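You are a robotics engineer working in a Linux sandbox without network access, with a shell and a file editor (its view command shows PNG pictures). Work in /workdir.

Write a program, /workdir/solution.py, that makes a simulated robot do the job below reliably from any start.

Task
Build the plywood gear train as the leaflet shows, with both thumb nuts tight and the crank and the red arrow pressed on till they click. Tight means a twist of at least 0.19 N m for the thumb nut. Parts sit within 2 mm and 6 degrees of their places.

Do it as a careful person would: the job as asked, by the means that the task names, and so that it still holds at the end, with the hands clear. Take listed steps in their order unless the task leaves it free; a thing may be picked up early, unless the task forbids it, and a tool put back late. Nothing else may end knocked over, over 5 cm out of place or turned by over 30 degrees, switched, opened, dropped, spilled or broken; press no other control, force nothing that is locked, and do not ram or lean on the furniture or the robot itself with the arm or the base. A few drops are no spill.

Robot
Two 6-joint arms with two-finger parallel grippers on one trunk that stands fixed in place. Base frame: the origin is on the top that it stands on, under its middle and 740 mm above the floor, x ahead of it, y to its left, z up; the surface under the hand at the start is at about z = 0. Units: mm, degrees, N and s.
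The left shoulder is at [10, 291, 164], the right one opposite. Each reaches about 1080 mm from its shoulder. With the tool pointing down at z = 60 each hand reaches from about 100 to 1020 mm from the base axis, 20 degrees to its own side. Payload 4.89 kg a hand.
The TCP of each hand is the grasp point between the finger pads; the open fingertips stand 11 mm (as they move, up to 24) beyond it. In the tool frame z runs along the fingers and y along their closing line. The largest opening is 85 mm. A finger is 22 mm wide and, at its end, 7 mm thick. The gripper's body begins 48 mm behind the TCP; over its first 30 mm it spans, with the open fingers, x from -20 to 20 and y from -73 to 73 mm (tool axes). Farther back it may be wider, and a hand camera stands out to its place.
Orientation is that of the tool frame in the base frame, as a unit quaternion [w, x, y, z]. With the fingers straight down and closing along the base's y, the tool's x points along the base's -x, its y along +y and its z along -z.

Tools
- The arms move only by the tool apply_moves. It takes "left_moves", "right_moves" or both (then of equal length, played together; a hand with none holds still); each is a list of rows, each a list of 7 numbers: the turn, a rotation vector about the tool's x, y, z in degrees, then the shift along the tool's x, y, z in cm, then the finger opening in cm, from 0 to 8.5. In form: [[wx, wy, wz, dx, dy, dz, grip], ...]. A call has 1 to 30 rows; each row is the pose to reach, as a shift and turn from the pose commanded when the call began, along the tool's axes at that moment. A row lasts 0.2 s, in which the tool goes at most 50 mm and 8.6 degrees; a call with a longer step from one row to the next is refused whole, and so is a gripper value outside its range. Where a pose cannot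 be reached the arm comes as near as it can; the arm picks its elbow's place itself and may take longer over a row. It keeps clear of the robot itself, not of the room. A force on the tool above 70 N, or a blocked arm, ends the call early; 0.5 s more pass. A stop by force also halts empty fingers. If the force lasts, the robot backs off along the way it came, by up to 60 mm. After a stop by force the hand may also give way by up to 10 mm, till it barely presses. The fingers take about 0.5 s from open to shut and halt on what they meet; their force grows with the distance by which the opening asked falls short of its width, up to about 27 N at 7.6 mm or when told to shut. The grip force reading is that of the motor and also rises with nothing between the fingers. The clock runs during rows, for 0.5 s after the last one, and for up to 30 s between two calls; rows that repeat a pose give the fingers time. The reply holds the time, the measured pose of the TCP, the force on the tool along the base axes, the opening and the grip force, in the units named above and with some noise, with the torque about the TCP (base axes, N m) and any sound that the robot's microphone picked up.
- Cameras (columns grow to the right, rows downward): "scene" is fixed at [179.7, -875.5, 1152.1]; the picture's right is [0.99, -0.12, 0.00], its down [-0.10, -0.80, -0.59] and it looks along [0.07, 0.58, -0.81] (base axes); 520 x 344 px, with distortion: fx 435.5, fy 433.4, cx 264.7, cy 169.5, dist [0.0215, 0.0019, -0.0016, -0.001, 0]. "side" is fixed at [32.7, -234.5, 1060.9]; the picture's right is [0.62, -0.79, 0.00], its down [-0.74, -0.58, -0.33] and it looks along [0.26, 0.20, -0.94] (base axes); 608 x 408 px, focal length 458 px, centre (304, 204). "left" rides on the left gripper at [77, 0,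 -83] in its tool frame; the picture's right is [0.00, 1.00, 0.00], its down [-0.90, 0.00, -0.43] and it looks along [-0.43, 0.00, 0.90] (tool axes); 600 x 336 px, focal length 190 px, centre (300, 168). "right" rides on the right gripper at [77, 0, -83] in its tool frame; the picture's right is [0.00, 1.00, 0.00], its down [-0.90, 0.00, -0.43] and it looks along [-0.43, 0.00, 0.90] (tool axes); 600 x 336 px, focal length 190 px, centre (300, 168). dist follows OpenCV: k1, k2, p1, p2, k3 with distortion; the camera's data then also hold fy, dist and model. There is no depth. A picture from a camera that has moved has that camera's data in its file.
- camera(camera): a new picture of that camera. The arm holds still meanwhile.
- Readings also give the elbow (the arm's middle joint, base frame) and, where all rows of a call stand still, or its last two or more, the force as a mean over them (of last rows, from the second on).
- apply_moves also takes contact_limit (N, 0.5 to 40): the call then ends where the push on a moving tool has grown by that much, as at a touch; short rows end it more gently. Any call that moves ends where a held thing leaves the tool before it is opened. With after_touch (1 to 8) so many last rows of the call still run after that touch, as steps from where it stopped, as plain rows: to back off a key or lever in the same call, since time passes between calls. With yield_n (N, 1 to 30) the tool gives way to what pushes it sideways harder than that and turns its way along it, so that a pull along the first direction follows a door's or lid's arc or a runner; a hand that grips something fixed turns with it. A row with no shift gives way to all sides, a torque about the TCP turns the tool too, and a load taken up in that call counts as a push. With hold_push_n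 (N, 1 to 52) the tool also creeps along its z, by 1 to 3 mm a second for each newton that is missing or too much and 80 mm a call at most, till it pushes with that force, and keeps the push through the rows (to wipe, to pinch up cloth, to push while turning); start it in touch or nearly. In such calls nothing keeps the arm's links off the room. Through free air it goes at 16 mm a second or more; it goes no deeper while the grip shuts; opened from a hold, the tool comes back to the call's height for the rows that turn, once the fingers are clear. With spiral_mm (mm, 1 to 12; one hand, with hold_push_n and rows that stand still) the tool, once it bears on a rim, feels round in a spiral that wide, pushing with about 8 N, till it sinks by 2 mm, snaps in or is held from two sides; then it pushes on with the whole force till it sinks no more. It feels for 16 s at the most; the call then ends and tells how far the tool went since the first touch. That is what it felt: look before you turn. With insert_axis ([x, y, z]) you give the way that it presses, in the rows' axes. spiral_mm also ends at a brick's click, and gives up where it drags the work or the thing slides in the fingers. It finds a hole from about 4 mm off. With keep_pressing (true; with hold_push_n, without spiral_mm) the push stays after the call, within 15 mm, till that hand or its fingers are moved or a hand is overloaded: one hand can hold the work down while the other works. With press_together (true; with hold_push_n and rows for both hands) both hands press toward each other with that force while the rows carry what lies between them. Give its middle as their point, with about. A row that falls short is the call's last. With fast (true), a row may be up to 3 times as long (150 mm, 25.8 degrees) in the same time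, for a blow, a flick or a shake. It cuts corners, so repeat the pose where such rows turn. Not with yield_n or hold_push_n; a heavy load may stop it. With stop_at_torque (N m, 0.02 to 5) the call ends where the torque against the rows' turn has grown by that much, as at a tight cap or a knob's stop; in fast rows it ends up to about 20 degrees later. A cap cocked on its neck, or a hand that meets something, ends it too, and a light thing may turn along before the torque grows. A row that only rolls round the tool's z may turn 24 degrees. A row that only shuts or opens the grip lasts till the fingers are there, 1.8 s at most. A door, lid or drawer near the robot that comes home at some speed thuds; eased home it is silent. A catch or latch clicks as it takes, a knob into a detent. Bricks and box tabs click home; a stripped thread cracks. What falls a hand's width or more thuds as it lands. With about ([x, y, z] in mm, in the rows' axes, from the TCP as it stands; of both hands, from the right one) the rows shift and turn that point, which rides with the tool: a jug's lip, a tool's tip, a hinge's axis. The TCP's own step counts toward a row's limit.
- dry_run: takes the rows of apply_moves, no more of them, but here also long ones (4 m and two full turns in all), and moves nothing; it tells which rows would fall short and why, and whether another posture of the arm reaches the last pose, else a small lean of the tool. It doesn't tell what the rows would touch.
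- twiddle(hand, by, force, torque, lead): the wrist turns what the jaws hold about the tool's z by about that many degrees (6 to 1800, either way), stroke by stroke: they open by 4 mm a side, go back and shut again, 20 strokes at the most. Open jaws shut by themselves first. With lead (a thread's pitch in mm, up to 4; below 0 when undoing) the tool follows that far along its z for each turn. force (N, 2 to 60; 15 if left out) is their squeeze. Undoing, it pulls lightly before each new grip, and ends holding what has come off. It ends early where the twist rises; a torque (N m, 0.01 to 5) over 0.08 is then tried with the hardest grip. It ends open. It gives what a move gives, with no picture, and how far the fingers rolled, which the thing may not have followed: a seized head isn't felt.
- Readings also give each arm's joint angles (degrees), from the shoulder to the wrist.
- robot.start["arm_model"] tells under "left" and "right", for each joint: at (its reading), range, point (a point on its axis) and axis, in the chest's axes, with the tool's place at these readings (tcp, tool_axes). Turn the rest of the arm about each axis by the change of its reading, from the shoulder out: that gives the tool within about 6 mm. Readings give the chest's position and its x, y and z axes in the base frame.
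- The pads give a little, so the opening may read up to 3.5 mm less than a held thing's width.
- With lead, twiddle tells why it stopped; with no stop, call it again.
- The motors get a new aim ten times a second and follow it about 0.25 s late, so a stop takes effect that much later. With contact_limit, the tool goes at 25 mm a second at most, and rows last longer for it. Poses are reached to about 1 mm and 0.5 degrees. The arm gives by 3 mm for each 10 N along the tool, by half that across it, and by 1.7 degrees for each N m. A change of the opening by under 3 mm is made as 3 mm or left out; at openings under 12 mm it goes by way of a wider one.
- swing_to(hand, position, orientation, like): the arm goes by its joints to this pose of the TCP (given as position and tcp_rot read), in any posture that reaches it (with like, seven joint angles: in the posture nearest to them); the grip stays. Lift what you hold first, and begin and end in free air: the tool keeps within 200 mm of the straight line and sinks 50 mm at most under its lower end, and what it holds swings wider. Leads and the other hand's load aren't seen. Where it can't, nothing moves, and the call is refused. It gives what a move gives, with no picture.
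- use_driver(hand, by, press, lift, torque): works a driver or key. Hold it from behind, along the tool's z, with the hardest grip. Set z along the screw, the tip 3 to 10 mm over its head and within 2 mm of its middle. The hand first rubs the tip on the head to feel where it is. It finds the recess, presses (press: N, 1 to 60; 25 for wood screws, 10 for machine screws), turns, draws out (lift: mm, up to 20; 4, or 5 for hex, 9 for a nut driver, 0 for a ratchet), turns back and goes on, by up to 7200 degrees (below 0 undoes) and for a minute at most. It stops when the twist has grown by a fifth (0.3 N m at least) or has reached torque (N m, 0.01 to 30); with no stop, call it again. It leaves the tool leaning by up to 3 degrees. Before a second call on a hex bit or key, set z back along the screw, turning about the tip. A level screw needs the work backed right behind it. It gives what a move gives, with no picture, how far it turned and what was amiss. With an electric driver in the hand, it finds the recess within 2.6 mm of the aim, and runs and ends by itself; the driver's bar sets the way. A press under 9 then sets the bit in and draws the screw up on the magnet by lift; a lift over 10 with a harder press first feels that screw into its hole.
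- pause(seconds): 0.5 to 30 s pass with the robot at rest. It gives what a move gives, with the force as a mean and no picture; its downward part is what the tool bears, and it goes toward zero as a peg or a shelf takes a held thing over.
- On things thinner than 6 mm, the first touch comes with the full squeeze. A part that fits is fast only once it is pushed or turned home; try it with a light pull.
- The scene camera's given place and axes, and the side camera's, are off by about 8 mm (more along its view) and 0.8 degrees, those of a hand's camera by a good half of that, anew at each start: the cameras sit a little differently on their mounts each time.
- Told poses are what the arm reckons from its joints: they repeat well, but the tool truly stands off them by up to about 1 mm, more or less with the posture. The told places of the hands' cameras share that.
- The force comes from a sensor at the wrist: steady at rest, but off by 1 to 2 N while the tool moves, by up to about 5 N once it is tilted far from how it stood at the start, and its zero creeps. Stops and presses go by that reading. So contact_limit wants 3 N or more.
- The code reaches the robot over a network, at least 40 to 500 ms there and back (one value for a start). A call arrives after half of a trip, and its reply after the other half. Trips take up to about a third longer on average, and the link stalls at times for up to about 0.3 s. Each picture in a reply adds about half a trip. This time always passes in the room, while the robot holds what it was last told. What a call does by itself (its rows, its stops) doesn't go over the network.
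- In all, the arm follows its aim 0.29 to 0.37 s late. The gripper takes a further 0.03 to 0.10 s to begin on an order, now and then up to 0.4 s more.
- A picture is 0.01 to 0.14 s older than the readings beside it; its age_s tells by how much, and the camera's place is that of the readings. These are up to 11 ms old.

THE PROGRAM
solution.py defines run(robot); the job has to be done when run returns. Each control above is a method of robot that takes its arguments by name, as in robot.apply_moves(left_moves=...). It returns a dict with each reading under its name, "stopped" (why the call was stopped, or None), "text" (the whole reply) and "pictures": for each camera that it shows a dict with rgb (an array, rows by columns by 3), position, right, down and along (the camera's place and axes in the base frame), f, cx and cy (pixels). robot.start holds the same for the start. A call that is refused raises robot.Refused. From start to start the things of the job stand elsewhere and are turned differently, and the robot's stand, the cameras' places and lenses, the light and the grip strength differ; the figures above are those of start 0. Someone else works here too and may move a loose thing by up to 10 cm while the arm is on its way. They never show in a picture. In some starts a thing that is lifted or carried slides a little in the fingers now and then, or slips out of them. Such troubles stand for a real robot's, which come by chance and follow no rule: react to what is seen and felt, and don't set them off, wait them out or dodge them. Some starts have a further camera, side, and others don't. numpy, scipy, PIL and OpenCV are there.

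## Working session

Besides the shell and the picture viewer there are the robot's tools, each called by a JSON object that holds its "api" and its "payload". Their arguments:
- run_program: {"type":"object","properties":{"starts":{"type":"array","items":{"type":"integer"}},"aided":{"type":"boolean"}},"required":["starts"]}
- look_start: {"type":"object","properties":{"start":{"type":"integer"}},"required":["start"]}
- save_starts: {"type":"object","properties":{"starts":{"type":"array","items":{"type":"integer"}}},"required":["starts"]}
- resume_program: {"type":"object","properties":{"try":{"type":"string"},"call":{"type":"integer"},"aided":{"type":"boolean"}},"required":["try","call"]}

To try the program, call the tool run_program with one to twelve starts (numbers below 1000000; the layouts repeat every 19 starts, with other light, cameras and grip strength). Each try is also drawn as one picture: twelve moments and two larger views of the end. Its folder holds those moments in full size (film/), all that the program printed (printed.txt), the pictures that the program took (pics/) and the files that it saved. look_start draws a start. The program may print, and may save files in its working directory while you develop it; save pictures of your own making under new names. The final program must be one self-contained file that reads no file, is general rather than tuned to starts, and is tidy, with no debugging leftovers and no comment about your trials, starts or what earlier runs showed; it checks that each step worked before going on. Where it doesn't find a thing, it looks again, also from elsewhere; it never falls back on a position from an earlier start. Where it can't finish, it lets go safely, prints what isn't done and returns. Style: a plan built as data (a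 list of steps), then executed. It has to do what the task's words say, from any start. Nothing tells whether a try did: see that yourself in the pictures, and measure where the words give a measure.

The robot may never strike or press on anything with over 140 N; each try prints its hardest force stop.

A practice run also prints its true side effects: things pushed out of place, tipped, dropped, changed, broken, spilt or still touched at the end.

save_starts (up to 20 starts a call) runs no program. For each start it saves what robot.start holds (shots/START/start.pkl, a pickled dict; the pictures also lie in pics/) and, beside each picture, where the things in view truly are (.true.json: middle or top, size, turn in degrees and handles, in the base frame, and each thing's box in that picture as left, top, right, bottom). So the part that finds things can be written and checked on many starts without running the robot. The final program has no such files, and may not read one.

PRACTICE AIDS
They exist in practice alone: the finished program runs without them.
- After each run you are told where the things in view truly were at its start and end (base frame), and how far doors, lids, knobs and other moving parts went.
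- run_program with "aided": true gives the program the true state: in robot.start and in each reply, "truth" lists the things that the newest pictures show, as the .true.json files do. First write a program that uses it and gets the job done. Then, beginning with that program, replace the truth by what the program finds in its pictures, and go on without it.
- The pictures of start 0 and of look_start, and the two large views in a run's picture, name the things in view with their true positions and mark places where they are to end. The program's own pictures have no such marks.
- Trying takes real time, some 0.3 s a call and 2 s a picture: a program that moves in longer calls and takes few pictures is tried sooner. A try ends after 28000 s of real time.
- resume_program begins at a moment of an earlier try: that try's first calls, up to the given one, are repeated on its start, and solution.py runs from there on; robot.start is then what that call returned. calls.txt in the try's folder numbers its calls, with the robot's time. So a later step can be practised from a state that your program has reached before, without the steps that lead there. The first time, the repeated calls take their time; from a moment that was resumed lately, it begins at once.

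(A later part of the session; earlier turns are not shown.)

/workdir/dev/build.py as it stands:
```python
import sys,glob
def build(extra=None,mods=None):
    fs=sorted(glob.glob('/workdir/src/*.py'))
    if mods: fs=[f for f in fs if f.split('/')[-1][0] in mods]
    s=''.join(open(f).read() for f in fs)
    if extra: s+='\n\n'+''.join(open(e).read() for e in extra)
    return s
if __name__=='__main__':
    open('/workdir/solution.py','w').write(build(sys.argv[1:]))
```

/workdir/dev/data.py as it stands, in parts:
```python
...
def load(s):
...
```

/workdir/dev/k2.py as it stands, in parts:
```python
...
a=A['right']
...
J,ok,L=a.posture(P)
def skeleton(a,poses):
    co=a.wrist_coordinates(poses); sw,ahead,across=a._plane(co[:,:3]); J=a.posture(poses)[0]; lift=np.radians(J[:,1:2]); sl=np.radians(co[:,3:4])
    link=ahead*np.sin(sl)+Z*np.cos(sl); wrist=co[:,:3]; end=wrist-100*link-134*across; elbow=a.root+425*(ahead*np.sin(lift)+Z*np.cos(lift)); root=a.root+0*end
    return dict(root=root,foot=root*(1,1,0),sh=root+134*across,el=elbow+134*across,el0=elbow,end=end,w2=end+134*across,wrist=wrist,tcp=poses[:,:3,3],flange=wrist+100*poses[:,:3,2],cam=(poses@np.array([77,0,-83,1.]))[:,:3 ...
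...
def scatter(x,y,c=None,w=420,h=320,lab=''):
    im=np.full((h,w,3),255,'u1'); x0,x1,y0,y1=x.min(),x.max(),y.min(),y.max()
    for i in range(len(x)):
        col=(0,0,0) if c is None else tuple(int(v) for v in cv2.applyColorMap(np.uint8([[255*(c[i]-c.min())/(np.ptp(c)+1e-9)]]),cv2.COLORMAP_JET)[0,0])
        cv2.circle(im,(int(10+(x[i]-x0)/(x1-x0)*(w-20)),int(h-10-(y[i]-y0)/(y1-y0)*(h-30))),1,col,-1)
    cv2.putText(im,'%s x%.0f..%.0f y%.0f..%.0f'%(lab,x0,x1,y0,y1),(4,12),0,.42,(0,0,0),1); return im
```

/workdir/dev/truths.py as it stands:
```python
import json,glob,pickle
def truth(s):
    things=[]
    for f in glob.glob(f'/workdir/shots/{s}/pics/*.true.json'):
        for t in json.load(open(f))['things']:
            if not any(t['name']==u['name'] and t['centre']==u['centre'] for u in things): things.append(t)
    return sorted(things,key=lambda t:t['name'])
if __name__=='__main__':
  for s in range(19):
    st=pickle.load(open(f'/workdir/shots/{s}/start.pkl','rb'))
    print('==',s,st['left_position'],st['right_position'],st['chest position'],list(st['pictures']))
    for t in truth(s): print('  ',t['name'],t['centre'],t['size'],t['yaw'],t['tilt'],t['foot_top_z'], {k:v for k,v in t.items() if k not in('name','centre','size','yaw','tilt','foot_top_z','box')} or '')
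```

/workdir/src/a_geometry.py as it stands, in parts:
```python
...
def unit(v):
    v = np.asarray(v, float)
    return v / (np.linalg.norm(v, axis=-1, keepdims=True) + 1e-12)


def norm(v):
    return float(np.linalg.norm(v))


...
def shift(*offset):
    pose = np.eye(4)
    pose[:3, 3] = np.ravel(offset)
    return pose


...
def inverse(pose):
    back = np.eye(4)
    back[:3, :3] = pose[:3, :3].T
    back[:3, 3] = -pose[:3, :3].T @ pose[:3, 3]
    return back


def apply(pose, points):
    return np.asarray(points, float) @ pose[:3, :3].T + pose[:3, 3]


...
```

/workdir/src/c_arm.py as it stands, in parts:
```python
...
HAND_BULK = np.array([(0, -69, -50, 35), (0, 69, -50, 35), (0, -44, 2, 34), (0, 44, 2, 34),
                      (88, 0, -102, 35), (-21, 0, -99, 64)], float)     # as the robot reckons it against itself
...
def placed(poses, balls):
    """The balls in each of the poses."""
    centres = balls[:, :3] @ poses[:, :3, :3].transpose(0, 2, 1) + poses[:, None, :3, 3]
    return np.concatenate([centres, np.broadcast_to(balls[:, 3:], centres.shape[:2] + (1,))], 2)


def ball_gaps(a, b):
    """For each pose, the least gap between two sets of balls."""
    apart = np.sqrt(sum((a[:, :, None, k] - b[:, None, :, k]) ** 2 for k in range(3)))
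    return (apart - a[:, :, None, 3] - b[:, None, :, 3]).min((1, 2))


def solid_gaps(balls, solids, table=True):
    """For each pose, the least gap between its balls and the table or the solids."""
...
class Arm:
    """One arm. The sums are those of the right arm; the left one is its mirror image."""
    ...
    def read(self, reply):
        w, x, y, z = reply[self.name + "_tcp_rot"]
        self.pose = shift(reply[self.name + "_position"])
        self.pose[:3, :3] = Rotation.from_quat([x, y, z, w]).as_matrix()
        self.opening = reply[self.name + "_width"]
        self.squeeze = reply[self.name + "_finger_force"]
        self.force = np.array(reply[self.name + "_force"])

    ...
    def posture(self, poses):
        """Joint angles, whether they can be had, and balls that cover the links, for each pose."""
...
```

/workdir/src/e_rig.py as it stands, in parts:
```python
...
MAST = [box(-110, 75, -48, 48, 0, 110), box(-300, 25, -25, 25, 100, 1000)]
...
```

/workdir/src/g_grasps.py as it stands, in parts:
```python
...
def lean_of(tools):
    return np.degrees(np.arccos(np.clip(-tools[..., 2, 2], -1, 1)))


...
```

```bash
cd /workdir && export OMP_NUM_THREADS=1 OPENBLAS_NUM_THREADS=1 && cat > dev/k3.py <<'EOF'
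exec(open('/workdir/dev/data.py').read())
import re,collections
np.set_printoptions(precision=1,suppress=True,linewidth=200)
st=pickle.load(open('/workdir/shots/0/start.pkl','rb')); a=Arm('right',st)
D=[d for r in glob.glob('/workdir/runs/023*/dry.pkl') for d in pickle.load(open(r,'rb'))]
B=[];OK=[];C=collections.Counter()
for kind,P,op,t in D:
    m=re.search(r'short: row ([\d, ]+) \(row (\d+): (.*?); short by ([\d.]+) mm and ([\d.]+)',t); last=19+len(P)-1
    C[kind,(int(m.group(2))==last,m.group(3)) if m else t[:30]]+=1
    if m and int(m.group(2))==last and float(m.group(5))<1 and 'body' in m.group(3): B.append((kind,shift(unit(P[-2,:3,3]-P[-1,:3,3])*float(m.group(4)))@P[-1],op))
    if t.startswith('every'): OK.append((kind,P[-1],op))
if __name__=='__main__':
    print(C)
    for kind in('foot','lean'):
      for op in(14,26,38,55,85):
        P=np.array([b[1] for b in B if b[0]==kind and b[2]==op])
        if not len(P): continue
        J,pos,L=a.posture(P); H=placed(P,HAND_BULK); G=np.linalg.norm(H[:,:,None,:3]-L[:,None,:15,:3],axis=3)-H[:,:,None,3]-L[:,None,:15,3]
        g=G.min((1,2)); print(kind,op,len(P),np.percentile(g,[0,10,50,90,100]),collections.Counter(G.min(2).argmin(1).tolist()))
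        if kind=='lean':
            for p,j,gg,GG,w,s in zip(P,J,g,G,ball_gaps(L[:,26:],L[:,:13]),solid_gaps(L[:,15:],MAST)): print('   ',p[:3,3],p[:3,2]*10,j,'%.0f'%gg,np.unravel_index(GG.argmin(),GG.shape)[0],'%.0f %.0f'%(w,s))
EOF
timeout 300 python dev/k3.py
```

```text
Counter({('lean', 'every row is in reach'): 637, ('foot', (True, "the arm would meet the robot's body")): 581, ('foot', 'every row is in reach'): 80, ('lean', (False, 'joint 6 at its end (1 is at the shoulder)')): 53, ('foot', (False, 'joint 6 at its end (1 is at the shoulder)')): 34, ('lean', (False, "the arm would meet the robot's body")): 9, ('foot', (False, "the arm would meet the robot's body")): 5, ('lean', (False, 'the arm would meet the other arm')): 1})
foot 14 113 [-24.2 -15.8  -3.5   6.2  18.3] Counter({2: 52, 3: 31, 4: 21, 5: 9})
foot 26 122 [-24.  -15.7  -3.9   8.4  28.5] Counter({3: 54, 2: 49, 4: 13, 5: 6})
foot 38 121 [-26.  -17.4  -3.9   6.5  15.7] Counter({2: 51, 3: 46, 4: 17, 5: 7})
foot 55 118 [-24.5 -12.8  -1.7  11.   19.1] Counter({2: 46, 3: 42, 4: 23, 5: 7})
foot 85 107 [-25.9 -15.1  -3.2   6.3  17.7] Counter({2: 49, 3: 40, 4: 10, 5: 8})
```

```bash
cd /workdir && export OMP_NUM_THREADS=1 OPENBLAS_NUM_THREADS=1 && cat > dev/k4.py <<'EOF'
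__name__='x'
exec(open('/workdir/dev/k3.py').read())
src=open('/workdir/dev/k2.py').read(); exec(src[src.index('def skeleton'):])
P=np.array([b[1] for b in B]); OP=np.array([b[2] for b in B]); J,pos,L=a.posture(P); H=placed(P,HAND_BULK); G=np.linalg.norm(H[:,:,None,:3]-L[:,None,:15,:3],axis=3)-H[:,:,None,3]-L[:,None,:15,3]; g=G.min((1,2))
print(a.limits)
Q=np.array([b[1] for b in OK if b[0]=='foot']); JQ,_,LQ=a.posture(Q); print('ok elbow',np.percentile(JQ[:,2],[0,25,50,75,100]),'gap',np.percentile(ball_gaps(placed(Q,HAND_BULK),LQ[:,:15]),[0,25,50,75,100]))
print('bound elbow',np.percentile(J[:,2],[0,10,25,50,75,100]))
for kind,PP,op,t in D:
    if 'joint 6' in t and np.random.rand()<.08: print(kind,a.posture(PP)[0][:,4:].ravel(),t[28:150])
    if kind=='lean' and 'body' in t:
        j,_,l=a.posture(PP); print(PP[-1,:3,3],j[0],j[1],ball_gaps(placed(PP,HAND_BULK),l[:,:15]),ball_gaps(l[:,26:],l[:,:13]),t[28:130])
R=np.linalg.norm(P[:,:2,3]-a.root[:2],axis=1)
loc=np.array([apply(inverse(p),a.root*(1,1,0)+14*Z) for p in P])
ims=[scatter(J[:,2],g,OP,lab='elbow,g,op'),scatter(R,g,OP,lab='R,g'),scatter(lean_of(P),R,OP,lab='lean,R'),scatter(P[:,2,3],R,lean_of(P),lab='z,R,lean'),scatter(np.abs(loc[:,1]),R,lean_of(P),lab='|y|,R,lean'),scatter(np.abs(loc[:,1]),g,OP,lab='|y|,g,op')]
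cv2.imwrite('/workdir/v/k4.png',np.vstack([np.hstack(ims[:3]),np.hstack(ims[3:])]))
EOF
timeout 300 python dev/k4.py
```

```text
[[-167.  167.]
 [ -92.  109.]
 [   5.  161.]
 [ -63.  270.]
 [-167.  167.]
 [-172.  172.]]
ok elbow [145.2 148.6 151.6 154.6 159.3] gap [-30.1 -11.1  -5.4  -0.8   8.8]
bound elbow [141.2 145.9 149.4 153.3 157.5 159.3]
[ 212.5 -453.8   30.2] [-45.5 -19.7 139.6  82.3 101.7 162.3] [-45.5  -6.3 148.  104.1 101.7 162.3] [27.8 40.7] [157.8 112. ]  row 17 (row 17: the arm would meet the robot's body; short by 18.0 mm and 217.0 degrees; another post
[ 231.1 -456.8   47.6] [-65.4 -10.1 135.1  69.7  88.5  -5.6] [-65.4   2.9 142.   89.7  88.5  -5.6] [12.5 33.2] [175.6 144.3]  row 18, 19, 20 (row 18: the arm would meet the robot's body; short by 15.0 mm and 0.0 degrees; anothe
[ 206.1 -445.    47. ] [-54.7  -3.8 133.8  67.3  96.9  11.1] [-54.7   9.7 139.5  86.6  96.9  11.1] [ 9.1 15.9] [181.4 158.2]  row 19, 20 (row 19: the arm would meet the robot's body; short by 51.0 mm and 0.0 degrees; another po
[ 208.7 -356.1   38.3] [-25.1  -1.3 133.6  68.6  93.1  14.9] [-25.1  12.6 138.8  87.6  93.1  14.9] [11.1 21.9] [184.3 162. ]  row 19, 20 (row 19: the arm would meet the robot's body; short by 55.0 mm and 0.0 degrees; another po
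[ 215.7 -454.2   34.7] [-52.1 -18.5 138.5  78.9  97.6 166.6] [-52.1  -5.5 146.7 100.2  97.6 166.6] [19.7 34.4] [163.9 118.6]  row 16, 17, 18, 19, 20 (row 16: the arm would meet the robot's body; short by 4.0 mm and 177.0 degree
[ 237.4 -325.4   32. ] [-30.1  -6.3 136.2  72.5  81.3  -1.8] [-30.1   8.  142.2  92.7  81.3  -1.8] [15.9 45.7] [172.8 143.6]  row 18, 19, 20 (row 18: the arm would meet the robot's body; short by 29.0 mm and 0.0 degrees; anothe
foot [ 98.5 171.2  99.6 170.  105.1 163.9]  row 15, 16, 17, 18, 19, 20, 21 (row 15: joint 6 at its end (1 is at the shoulder); short by 2.0 mm and 42.0 degrees; anot
[ 232.6 -509.2   44. ] [-85.1 -18.9 138.2  74.1  82.8  -4.3] [-85.1  -6.1 146.6  95.3  82.8  -4.3] [12.7 16.2] [160.6 119.2]  row 18, 19, 20 (row 18: the arm would meet the robot's body; short by 26.0 mm and 0.0 degrees; anothe
[ 213.9 -481.4   43.4] [-47.7 -13.2 134.8  78.3 104.7 159.7] [-47.7  -1.  142.4  98.1 104.7 159.7] [36.3 59.1] [181.7 142.1]  row 17 (row 17: the arm would meet the robot's body; short by 20.0 mm and 192.0 degrees; another post
[ 247.7 -351.3   41.7] [-38.9  -3.  134.5  68.3  81.2  -1. ] [-38.9  10.9 139.9  87.7  81.2  -1. ] [ 7.9 49.5] [177.5 155.7]  row 19, 20 (row 19: the arm would meet the robot's body; short by 29.0 mm and 1.0 degrees; another po
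lean [ 107.7 -172.   107.7 -172. ]  row 16, 17, 18, 19, 20 (row 16: joint 6 at its end (1 is at the shoulder); short by 2.0 mm and 14.0 degrees; another post
```

View /workdir/v/k4.png

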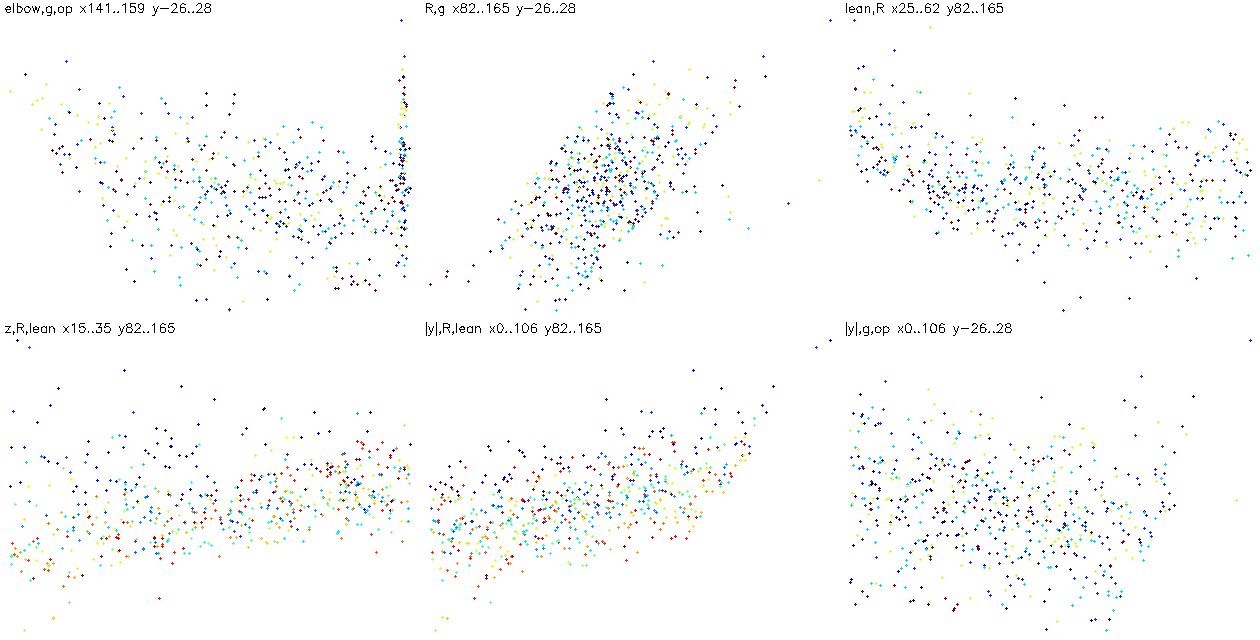

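```bash
cd /workdir && wc -l src/*.py && cat src/e_rig.py
```

```text
   163 src/a_geometry.py
   378 src/b_shapes.py
   175 src/c_arm.py
   230 src/d_vision.py
   183 src/d_vision2.py
   174 src/e_rig.py
   267 src/f_bench.py
   246 src/g_grasps.py
   374 src/h_skills.py
    39 src/i_plan.py
  2229 total


# ----------------------------------------------------------------------------
# Moving the arms among the known things.
# ----------------------------------------------------------------------------

CRUISE = 125.0      # on longer ways, all of the hand and its load stays above this
NO_LOAD = np.zeros((0, 4))
MAST = [box(-110, 75, -48, 48, 0, 110), box(-300, 25, -25, 25, 100, 1000)]


class Trouble(Exception):
    """Something did not go as planned."""


def straight(start, goal, step=4.0):
    """Poses on the straight way from one pose to another, without the first."""
    way, twist = goal[:3, 3] - start[:3, 3], turn_of(inverse(start) @ goal)
    count = max(1, math.ceil(max(norm(way) / step, norm(twist) / 2.5)))
    return np.array([shift(way * k / count) @ start @ turn(twist * k / count) for k in range(1, count + 1)])


def spaced(start, poses, stride):
    """As few of the poses as make rows of at most that stride."""
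    rows, last, previous = [], start, None
    for pose in poses:
        step = inverse(last) @ pose
        if previous is not None and (norm(step[:3, 3]) > stride or norm(turn_of(step)) > 8.2):
            rows.append(previous)
            last = previous
        previous = pose
    return rows + [previous]


class Rig:
    """The robot, and what is known of the table."""

    def __init__(self, robot):
        self.robot = robot
        self.arms = [Arm(name, robot.start) for name in ("left", "right")]
        self.things = []
        self.walls = []
        self.snaps = 0

    def other(self, arm):
        return self.arms[arm is self.arms[0]]

    def solids(self, *but):
        feet = [cylinder(70, 0, 235, *arm.root[:2]) for arm in self.arms]
        return MAST + feet + self.walls + [solid for thing in self.things if thing not in but for solid in thing.solids()]

    def call(self, control, **arguments):
        try:
            reply = getattr(self.robot, control)(**arguments)
        except self.robot.Refused as refusal:
            raise Trouble(f"the robot refused a move: {refusal}")
        self.snaps += any(sound in str(reply.get("heard")) for sound in ("snap", "click"))
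        for arm in self.arms:
            arm.read(reply)
            if arm.load and arm.opening < max(arm.span - 6, 1.2):
                part, arm.load, arm.aim = arm.load, None, arm.pose
                part.pose = arm.pose @ arm.hold
                part.pose[2, 3] -= part.middle[2] - PLATE_TOP
                raise Trouble(f"the {part.kind.name} slipped out of the fingers")
        return reply

    def play(self, arm, poses, **options):
        """One row for each pose. Rows count from the arm's last aim, which its readings only scatter round."""
        for first in range(0, len(poses), 30):
            goals = np.array(poses[first:first + 30])
            rows = [[*map(float, turn_of(step)), *map(float, step[:3, 3] / 10), arm.grip / 10]
                    for step in inverse(arm.aim) @ goals]
            reply = self.call("apply_moves", **{arm.name + "_moves": rows}, **options)
            aim = goals[-1]
            if reply["stopped"]:
                line = np.vstack([straight(a, b, 0.1) for a, b in zip([arm.aim, *goals], goals)])
                aim = line[np.linalg.norm(line[:, :3, 3] - arm.pose[:3, 3], axis=1).argmin()]
            miss = inverse(aim) @ arm.pose
            lost = "hold_push_n" in options or norm(miss[:3, 3]) > 2.5 or norm(turn_of(miss)) > 2
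            trust = 1 if lost else 0.4 if options else 0.15
            arm.aim = rigid(aim @ nudge(trust * np.r_[miss[:3, 3], turn_of(miss)]))
            arm.caution += 4 * ("robot's body" in reply["text"])
            if reply["stopped"]:
                break
        return reply

    def follow(self, arm, poses, stride=44.0):
        """Moves through free air. Returns whether the hand got to the last pose."""
        reply = self.play(arm, spaced(arm.aim, poses, stride))
        if reply["stopped"]:
            raise Trouble(f"the {arm.name} hand met something on its way")
        miss = inverse(arm.pose) @ poses[-1]
        return norm(miss[:3, 3]) < 8 and norm(turn_of(miss)) < 3

    def glide(self, arm, goal, stride=25.0):
        if not self.follow(arm, straight(arm.aim, goal), stride):
            raise Trouble(f"the {arm.name} hand did not arrive")

    def feel(self, arm, goal, limit, via=None):
        """Goes slowly toward the goal. Returns whether it met something on the way."""
        corners = [arm.aim, goal] if via is None else [arm.aim, via, goal]
        poses = np.vstack([straight(a, b, 3.2) for a, b in zip(corners, corners[1:])])
        return bool(self.play(arm, poses, contact_limit=limit)["stopped"])

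    def set_grip(self, arm, opening):
        arm.grip = float(np.clip(opening, 0, OPEN))
        self.play(arm, [arm.aim])

    def gaps(self, arm, poses, opening, solids, load=NO_LOAD, daring=0, parked=False):
        """For each pose, the room around the hand and its load; below zero where the arm can't take it."""
        gaps = solid_gaps(placed(poses, np.vstack([hand_balls(opening), load])), solids)
        return np.where(arm.reaches(poses, load, self.other(arm).balls(parked), solids, daring), gaps, -1000.0)

    def routes(self, arm, goal, load):
        """Ways to the goal, the shortest first: straight; up, over and down; by the arm's front, turning there;
        and the same at some distance from the arm's foot."""
        ends = np.array([arm.pose, goal])
        start, end = arm.wrist_coordinates(ends)
        hanging = np.vstack([hand_balls(arm.opening)[:56], load])[:, :3]
        lowest = min(apply(pose, hanging)[:, 2].min() for pose in ends)
        cruise = CRUISE + TOOL_LENGTH + np.linalg.norm(hanging, axis=1)[hanging[:, 2] > 0].max()
        if lowest > CRUISE or norm(goal[:2, 3] - arm.pose[:2, 3]) < 90:
            yield self.sweep(arm, [start, end], False)
        options = itertools.product((0, 350, 420), (False, True), (0, 60, 130, 210), (False, True))
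        for least, detour, rise, curved in options:
            height, above = max(start[2], end[2], cruise) + rise, []
            for place in (start, end):
                away = place[:2] - arm.root[:2]
                above.append(np.r_[arm.root[:2] + unit(away) * max(norm(away), least), height, place[3:]])
            turning = [np.r_[arm.front[:2], place[2:]] for place in above if detour]
            yield self.sweep(arm, [start, above[0], *turning, above[1], end], curved)

    @staticmethod
    def sweep(arm, corners, curved):
        """Tool poses along wrist coordinates; a curved way keeps its distance from the arm's foot."""
        way = []
        for a, b in zip(corners, corners[1:]):
            share = np.linspace(0, 1, 2 + int(norm(b[:3] - a[:3]) / 11 + np.abs(b[3:] - a[3:]).sum() / 2))[1:, None]
            leg = a + (b - a) * share
            if curved:
                p, q = (complex(*(place[:2] - arm.root[:2])) for place in (a, b))
                arc = p * (q / p) ** share[:, 0]
                leg[:, :2] = arm.root[:2] + np.column_stack([arc.real, arc.imag])
            way.append(leg)
        return arm.poses_at(np.vstack(way))

    def route(self, arm, goal):
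        """A clear way to the goal, or None."""
        load = np.pad(apply(arm.hold, arm.load.kind.hull), ((0, 0), (0, 1))) if arm.load else NO_LOAD
        solids = self.solids(arm.load)
        here, there = self.gaps(arm, np.array([arm.pose, goal]), arm.opening, solids, load)
        if there < 0:
            return None
        for way in self.routes(arm, goal, load):
            gaps = self.gaps(arm, way, arm.opening, solids, load)
            gone, left = (np.linalg.norm(way[:, :3, 3] - pose[:3, 3], axis=1) for pose in (arm.pose, goal))
            needed = np.minimum(15, np.minimum(np.where(gone < 130, here, 15), np.where(left < 130, there, 15)) - 1)
            if (gaps >= needed).all() and gaps[-1] >= 0:
                return way
        return None

    def go(self, arm, goal):
        """Travels to the goal if there is a clear way. Returns whether the hand got there."""
        for _ in range(3):
            way = self.route(arm, goal)
            if way is None:
                break
            if self.follow(arm, way):
                return True
        return False

    def travel(self, arm, goal):
        if not self.go(arm, goal):
            raise Trouble(f"there is no clear way for the {arm.name} hand")
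```

```bash
cd /workdir && cat src/g_grasps.py
```

```text
# ----------------------------------------------------------------------------
# Choosing a grasp that serves both where a part lies and where it is to go.
# ----------------------------------------------------------------------------

APPROACH = 90.0     # a hand stops this far before a part, to look
SPARE = 1.4         # the least room for the fingertips
GOOD_GRASP = 1.1    # a part with no grasp of this worth is first set down elsewhere
SLACKS = (16, 8, 5)     # how much wider than a part the fingers are as they come
RELEASE = 10.0      # the fingers open by this much to let go
DROPS = (0.0, 3.0)  # how far above the table a part may be let go


@functools.cache
def grasps(kind, handle):
    """Tool poses in the kind's frame in which the pads bear on the handle, how well they do, and a number
    that those of one direction share. They are sorted by that number, the best first."""
    tip, (low, high) = tip_reach(handle.width), handle.zone
    axis = np.outer(np.linspace(low, high, 60), Z)
    levels = [(low + high) / 2] if high - low < 24 else np.arange(low + 10, high - 5, 10)
    tools, worth, groups = [], [], []
    for pitch, level, depth, aside in itertools.product(range(-180, 180, 10), levels,
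                                                        (1, 2, 3, 4.5, 6, 9, 13), range(-15, 16, 3)):
        tool = pointing_down(level * Z, 90, pitch) @ shift(aside, 0, depth - tip)
        x, _, z = apply(inverse(tool), axis).T
        bearing = ((np.abs(x) < 10.2) & (z < tip - 1.2) & (z > tip - 36)).mean() * (high - low)
        if bearing > 2.5:
            tools.append(tool)
            worth.append(min(bearing, 22) / min(high - low, 22) + depth / 100 - abs(aside) / 40)
            groups.append(pitch)
    found = []
    for closing in handle.closings:
        turned = handle.frame @ turn(closing * Z) @ np.array(tools)
        free = solid_gaps(placed(turned, hand_balls(handle.width + 4)), kind.shape.solids, table=False) > 0.9
        found.append((turned[free], np.array(worth)[free], np.array(groups)[free] + 360 * closing))
    tools, worth, groups = map(np.concatenate, zip(*found))
    order = np.lexsort((-worth, groups))
    return tools[order], worth[order], groups[order]


def ranks(groups):
    """The place of each of these sorted numbers among its equals."""
    return np.arange(len(groups)) - np.searchsorted(groups, groups)


def settling_turns(kind, tilt):
    """Turns with that tilt from which the kind falls upright when it is let go."""
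    volumes = [solid.half.prod() for solid in kind.shape.solids]
    hull = kind.hull - np.average([solid.pose[:3, 3] for solid in kind.shape.solids], 0, volumes)
    turns = []
    for way in range(0, 360 if tilt else 1, 45):
        heights = [-apply(turn(angle * toward(way)), hull)[:, 2].min() for angle in (tilt + 5, tilt + 6)]
        if not tilt or heights[1] > heights[0]:
            turns += [turn(yaw * Z) @ turn(tilt * toward(way)) for yaw in range(0, 360, 30 if tilt else 15)]
    turns += [pose @ turn(180 * X) for pose in turns if kind.reversible]
    return np.reshape(turns, (-1, 4, 4))[:, :3, :3]


def lean_of(tools):
    return np.degrees(np.arccos(np.clip(-tools[..., 2, 2], -1, 1)))


def backed(tools, distance, upward=False):
    """The tool poses drawn back: straight up, or between that and their own axes."""
    tools = tools.copy()
    tools[..., :3, 3] += distance * (Z if upward else unit(Z - tools[..., :3, 2]))
    return tools


@dataclass
class Picks:
    """Grasps by which an arm can take a part by one handle, coming with the fingers that far open."""
    arm: Arm
    width: float
    opening: float
    grasps: np.ndarray
    worth: np.ndarray


@dataclass
class Move:
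    """A way to take a part and a pose to bring it to."""
    arm: Arm
    width: float
    opening: float
    grasp: np.ndarray
    goal: np.ndarray
    worth: float
    direct: bool = False    # whether the goal is the part's seat


class Planner(Bench):
    """Works out how to take parts, and where to set them down between two grasps."""

    def __init__(self, robot):
        super().__init__(robot)
        self.daring = 0     # how much nearer than usual a hand may come to its own arm

    def room(self, arm, tools, shut, opening, solids, own=(), upward=False):
        """How much room the hand has on its way to each pose and as it shuts there; 0 if too little."""
        room = np.where(lean_of(tools) < 72, 6.0, 0)
        stages = [(0, shut, solids)] + [(back, opening, [*solids, *own]) for back in (0, APPROACH, 6, 16, 30, 55)]
        for back, width, obstacles in stages:
            left = np.flatnonzero(room)
            if len(left):
                poses = backed(tools[left], back, upward)
                if width == opening and back in (0, APPROACH, 30):
                    gaps = self.gaps(arm, poses, width, obstacles, daring=self.daring * (back < APPROACH), parked=True)
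                else:
                    gaps = solid_gaps(placed(poses, hand_balls(width)), obstacles)
                room[left] = np.where(gaps < SPARE, 0, np.minimum(room[left], gaps + 2.5 * (back == 0)))
        return room

    def picks(self, arm, part, thorough=False):
        """The ways for the arm to take the part as it lies, with the fingers wide open first.
        A thorough search tries every handle, every grasp and a still narrower opening."""
        solids = near(self.solids(part), part.middle, 450)
        floor = Search([], self.others(part)).floor(None, part.middle[None])[0]
        handles, slacks = (part.kind.handles, SLACKS) if thorough else (part.kind.handles[:1], SLACKS[:2])
        for slack, handle in itertools.product(slacks, handles):
            grasp, worth, groups = grasps(part.kind, handle)
            tools, opening = part.pose @ grasp, handle.width + slack
            tips = tools[:, 2, 3] + tools[:, 2, 2] * tip_reach(handle.width)
            tips -= np.abs(tools[:, 2, :2]) @ (11, handle.width / 2 + 7)
            keep = np.flatnonzero((lean_of(tools) < 72) & (tips > floor + SPARE))
            keep = keep if thorough else keep[np.isin(ranks(groups[keep]), (0, 1, 3, 7))]
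            for tool in self.failed:
                keep = keep[np.abs(tools[keep] - tool).max(1) @ (1, 1, 1, 0.01) > 0.35]
            room = np.zeros(len(tools))
            for some in np.array_split(keep, 1 + len(keep) // 1000):
                room[some] = self.room(arm, tools[some], handle.width, opening, solids, part.solids(), self.on_base(part))
            keep = np.flatnonzero(room)
            keep = keep[ranks(groups[keep]) < 4]
            if len(keep):
                worth = worth[keep] - (lean_of(tools[keep]) / 60) ** 2 + room[keep] / 10
                yield Picks(arm, handle.width, opening, grasp[keep], worth)

    def best_pair(self, part, picks, goals, worth):
        """The best of the picks and goals that go together, given the worth of each pair; or None."""
        solids, best = self.solids(part), None
        order = np.argsort(-worth, axis=None)[:min(3000, np.isfinite(worth).sum())]
        for first in range(0, len(order), 300):
            i, j = np.unravel_index(order[first:first + 300], worth.shape)
            if best and worth[i[0], j[0]] + 0.6 < best.worth + 0.15:
                break
            room = self.room(picks.arm, goals[j] @ picks.grasps[i], picks.width, picks.width + RELEASE, solids, upward=True)
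            total = np.where(room > 0, worth[i, j] + room / 10, -np.inf)
            k = total.argmax()
            if room[k] and (not best or total[k] > best.worth):
                best = Move(picks.arm, picks.width, picks.opening, picks.grasps[i[k]], goals[j[k]], total[k])
        return best

    def direct_move(self, arm, part, seat):
        """The best way to bring the part to its seat in one grasp, or None."""
        goals = seat @ part.kind.twins
        for picks in self.picks(arm, part):
            tools = goals[None, :, :3, :3] @ picks.grasps[:, None, :3, :3]
            lean, askew = lean_of(tools), np.abs(tools[..., 1] @ seat[:3, 0])
            worth = np.where(lean < 46, picks.worth[:, None] - (lean / 50) ** 2 - 0.4 * askew, -np.inf)
            move = self.best_pair(part, picks, goals, worth)
            if move:
                move.direct = True
                return move
        return None

    def free_spots(self, arm, part):
        """Level places with room for the part, the handiest first."""
        grid = np.dstack(np.meshgrid(np.arange(200.0, 480, 15), arm.side * np.arange(60.0, 520, 15), 0.0)).reshape(-1, 3)
        search = Search([], self.others(part))
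        reach = part.kind.radius
        floors = search.floor(part.kind, grid[:, None] + np.column_stack([circle(reach + 12), np.zeros(24)]))
        grid[:, 2] = floors[:, 0]
        standing = [solid for solid in self.solids(part) if solid.pose[2, 3] + solid.half[2] > BOARD_TOP + 0.1
                    or solid.half[0] < 100]
        room = np.min([solid.distance(grid + 8 * Z) for solid in standing], 0) - reach
        cost = np.linalg.norm((grid - arm.front - 30 * X)[:, :2], axis=1) / 10 - np.minimum(room, 60)
        cost[(np.ptp(floors, axis=1) > 0) | (room < 18)] = np.inf
        spots = []
        for k in np.argsort(cost)[:np.isfinite(cost).sum()]:
            if len(spots) < 5 and all(norm(grid[k] - spot) > 50 for spot in spots):
                spots.append(grid[k])
        return spots

    def setting_down(self, part, options, turn_sets):
        """For each set of turns in order: the best way to set the part down in the open in one of them."""
        kind, search = part.kind, Search([], self.others(part))
        spots = self.free_spots(options[0].arm, part) if options else []
        for turns in turn_sets:
            for drop, picks, spot in itertools.product(DROPS, options, spots if len(turns) else ()):
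                tools = turns[None] @ picks.grasps[:, None, :3, :3]
                lean, rolled = lean_of(tools), np.abs(tools[..., 2, 1])
                pairs = np.where((lean < 66) & (rolled < 0.4), picks.worth[:, None] - (lean / 60) ** 2, -np.inf)
                goals = shift(drop * Z) @ search.resting(kind, turns, kind.middle, spot[:2])
                move = self.best_pair(part, picks, goals, pairs)
                if move:
                    yield move
                    break

    def righting_move(self, part, options):
        """A way to set the part down upright, or so nearly that it settles upright; or None."""
        turn_sets = (settling_turns(part.kind, tilt) for tilt in (0, 15, 30, 45, 60, 68))
        return next(self.setting_down(part, list(options), turn_sets), None)

    def clearing_move(self, part, options):
        """A way to set the part down in the open, as it lies or on its side, so that it can be righted;
        else any way to set it down in the open; or None."""
        lying, first = part.pose, None
        stances = [lying[None], turn(90 * X) @ part.kind.twins][:1 + (not part.kind.period)]
        turn_sets = ((turn(yaw * Z) @ stance)[:, :3, :3] for stance in stances for yaw in range(0, 360, 30))
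        for move in self.setting_down(part, list(options), turn_sets):
            part.pose, first = move.goal, first or move
            helps = self.righting_move(part, self.picks(move.arm, part))
            part.pose = lying
            if helps:
                return move
        return first

    def best_move(self, part, seat):
        """The best way to bring the part to its seat, or else to a place from where it can be; or None."""
        arm, other = self.arms_by_distance(part.middle)
        direct = self.direct_move(arm, part, seat) or self.direct_move(other, part, seat)
        if direct and direct.worth > GOOD_GRASP:
            return direct
        interim = self.righting_move(part, self.picks(arm, part)) or self.righting_move(part, self.picks(other, part))
        if direct and not (interim and interim.worth > direct.worth):
            return direct
        return interim or self.clearing_move(part, self.picks(arm, part))

    def freeing_move(self, part):
        """Any way, by any handle, to get the part out into the open; or None."""
        for arm in self.arms_by_distance(part.middle):
            options = sorted(self.picks(arm, part, True), key=lambda picks: picks.width - picks.opening - 20 * picks.worth.max())
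            move = self.righting_move(part, options[:4]) or self.clearing_move(part, options)
            if move:
                return move
        return None

    def choose_move(self, part, seat):
        """The best move. Only where there is none may the hand go closer to its own arm, or take another handle."""
        for thorough, daring in (*itertools.product([False], (0, 3, 6, 9, 12)), (True, 0), (True, 9)):
            self.daring = daring
            move = self.freeing_move(part) if thorough else self.best_move(part, seat)
            if move:
                return move
        raise Trouble(f"neither hand can take the {part.kind.name} where it lies")
```

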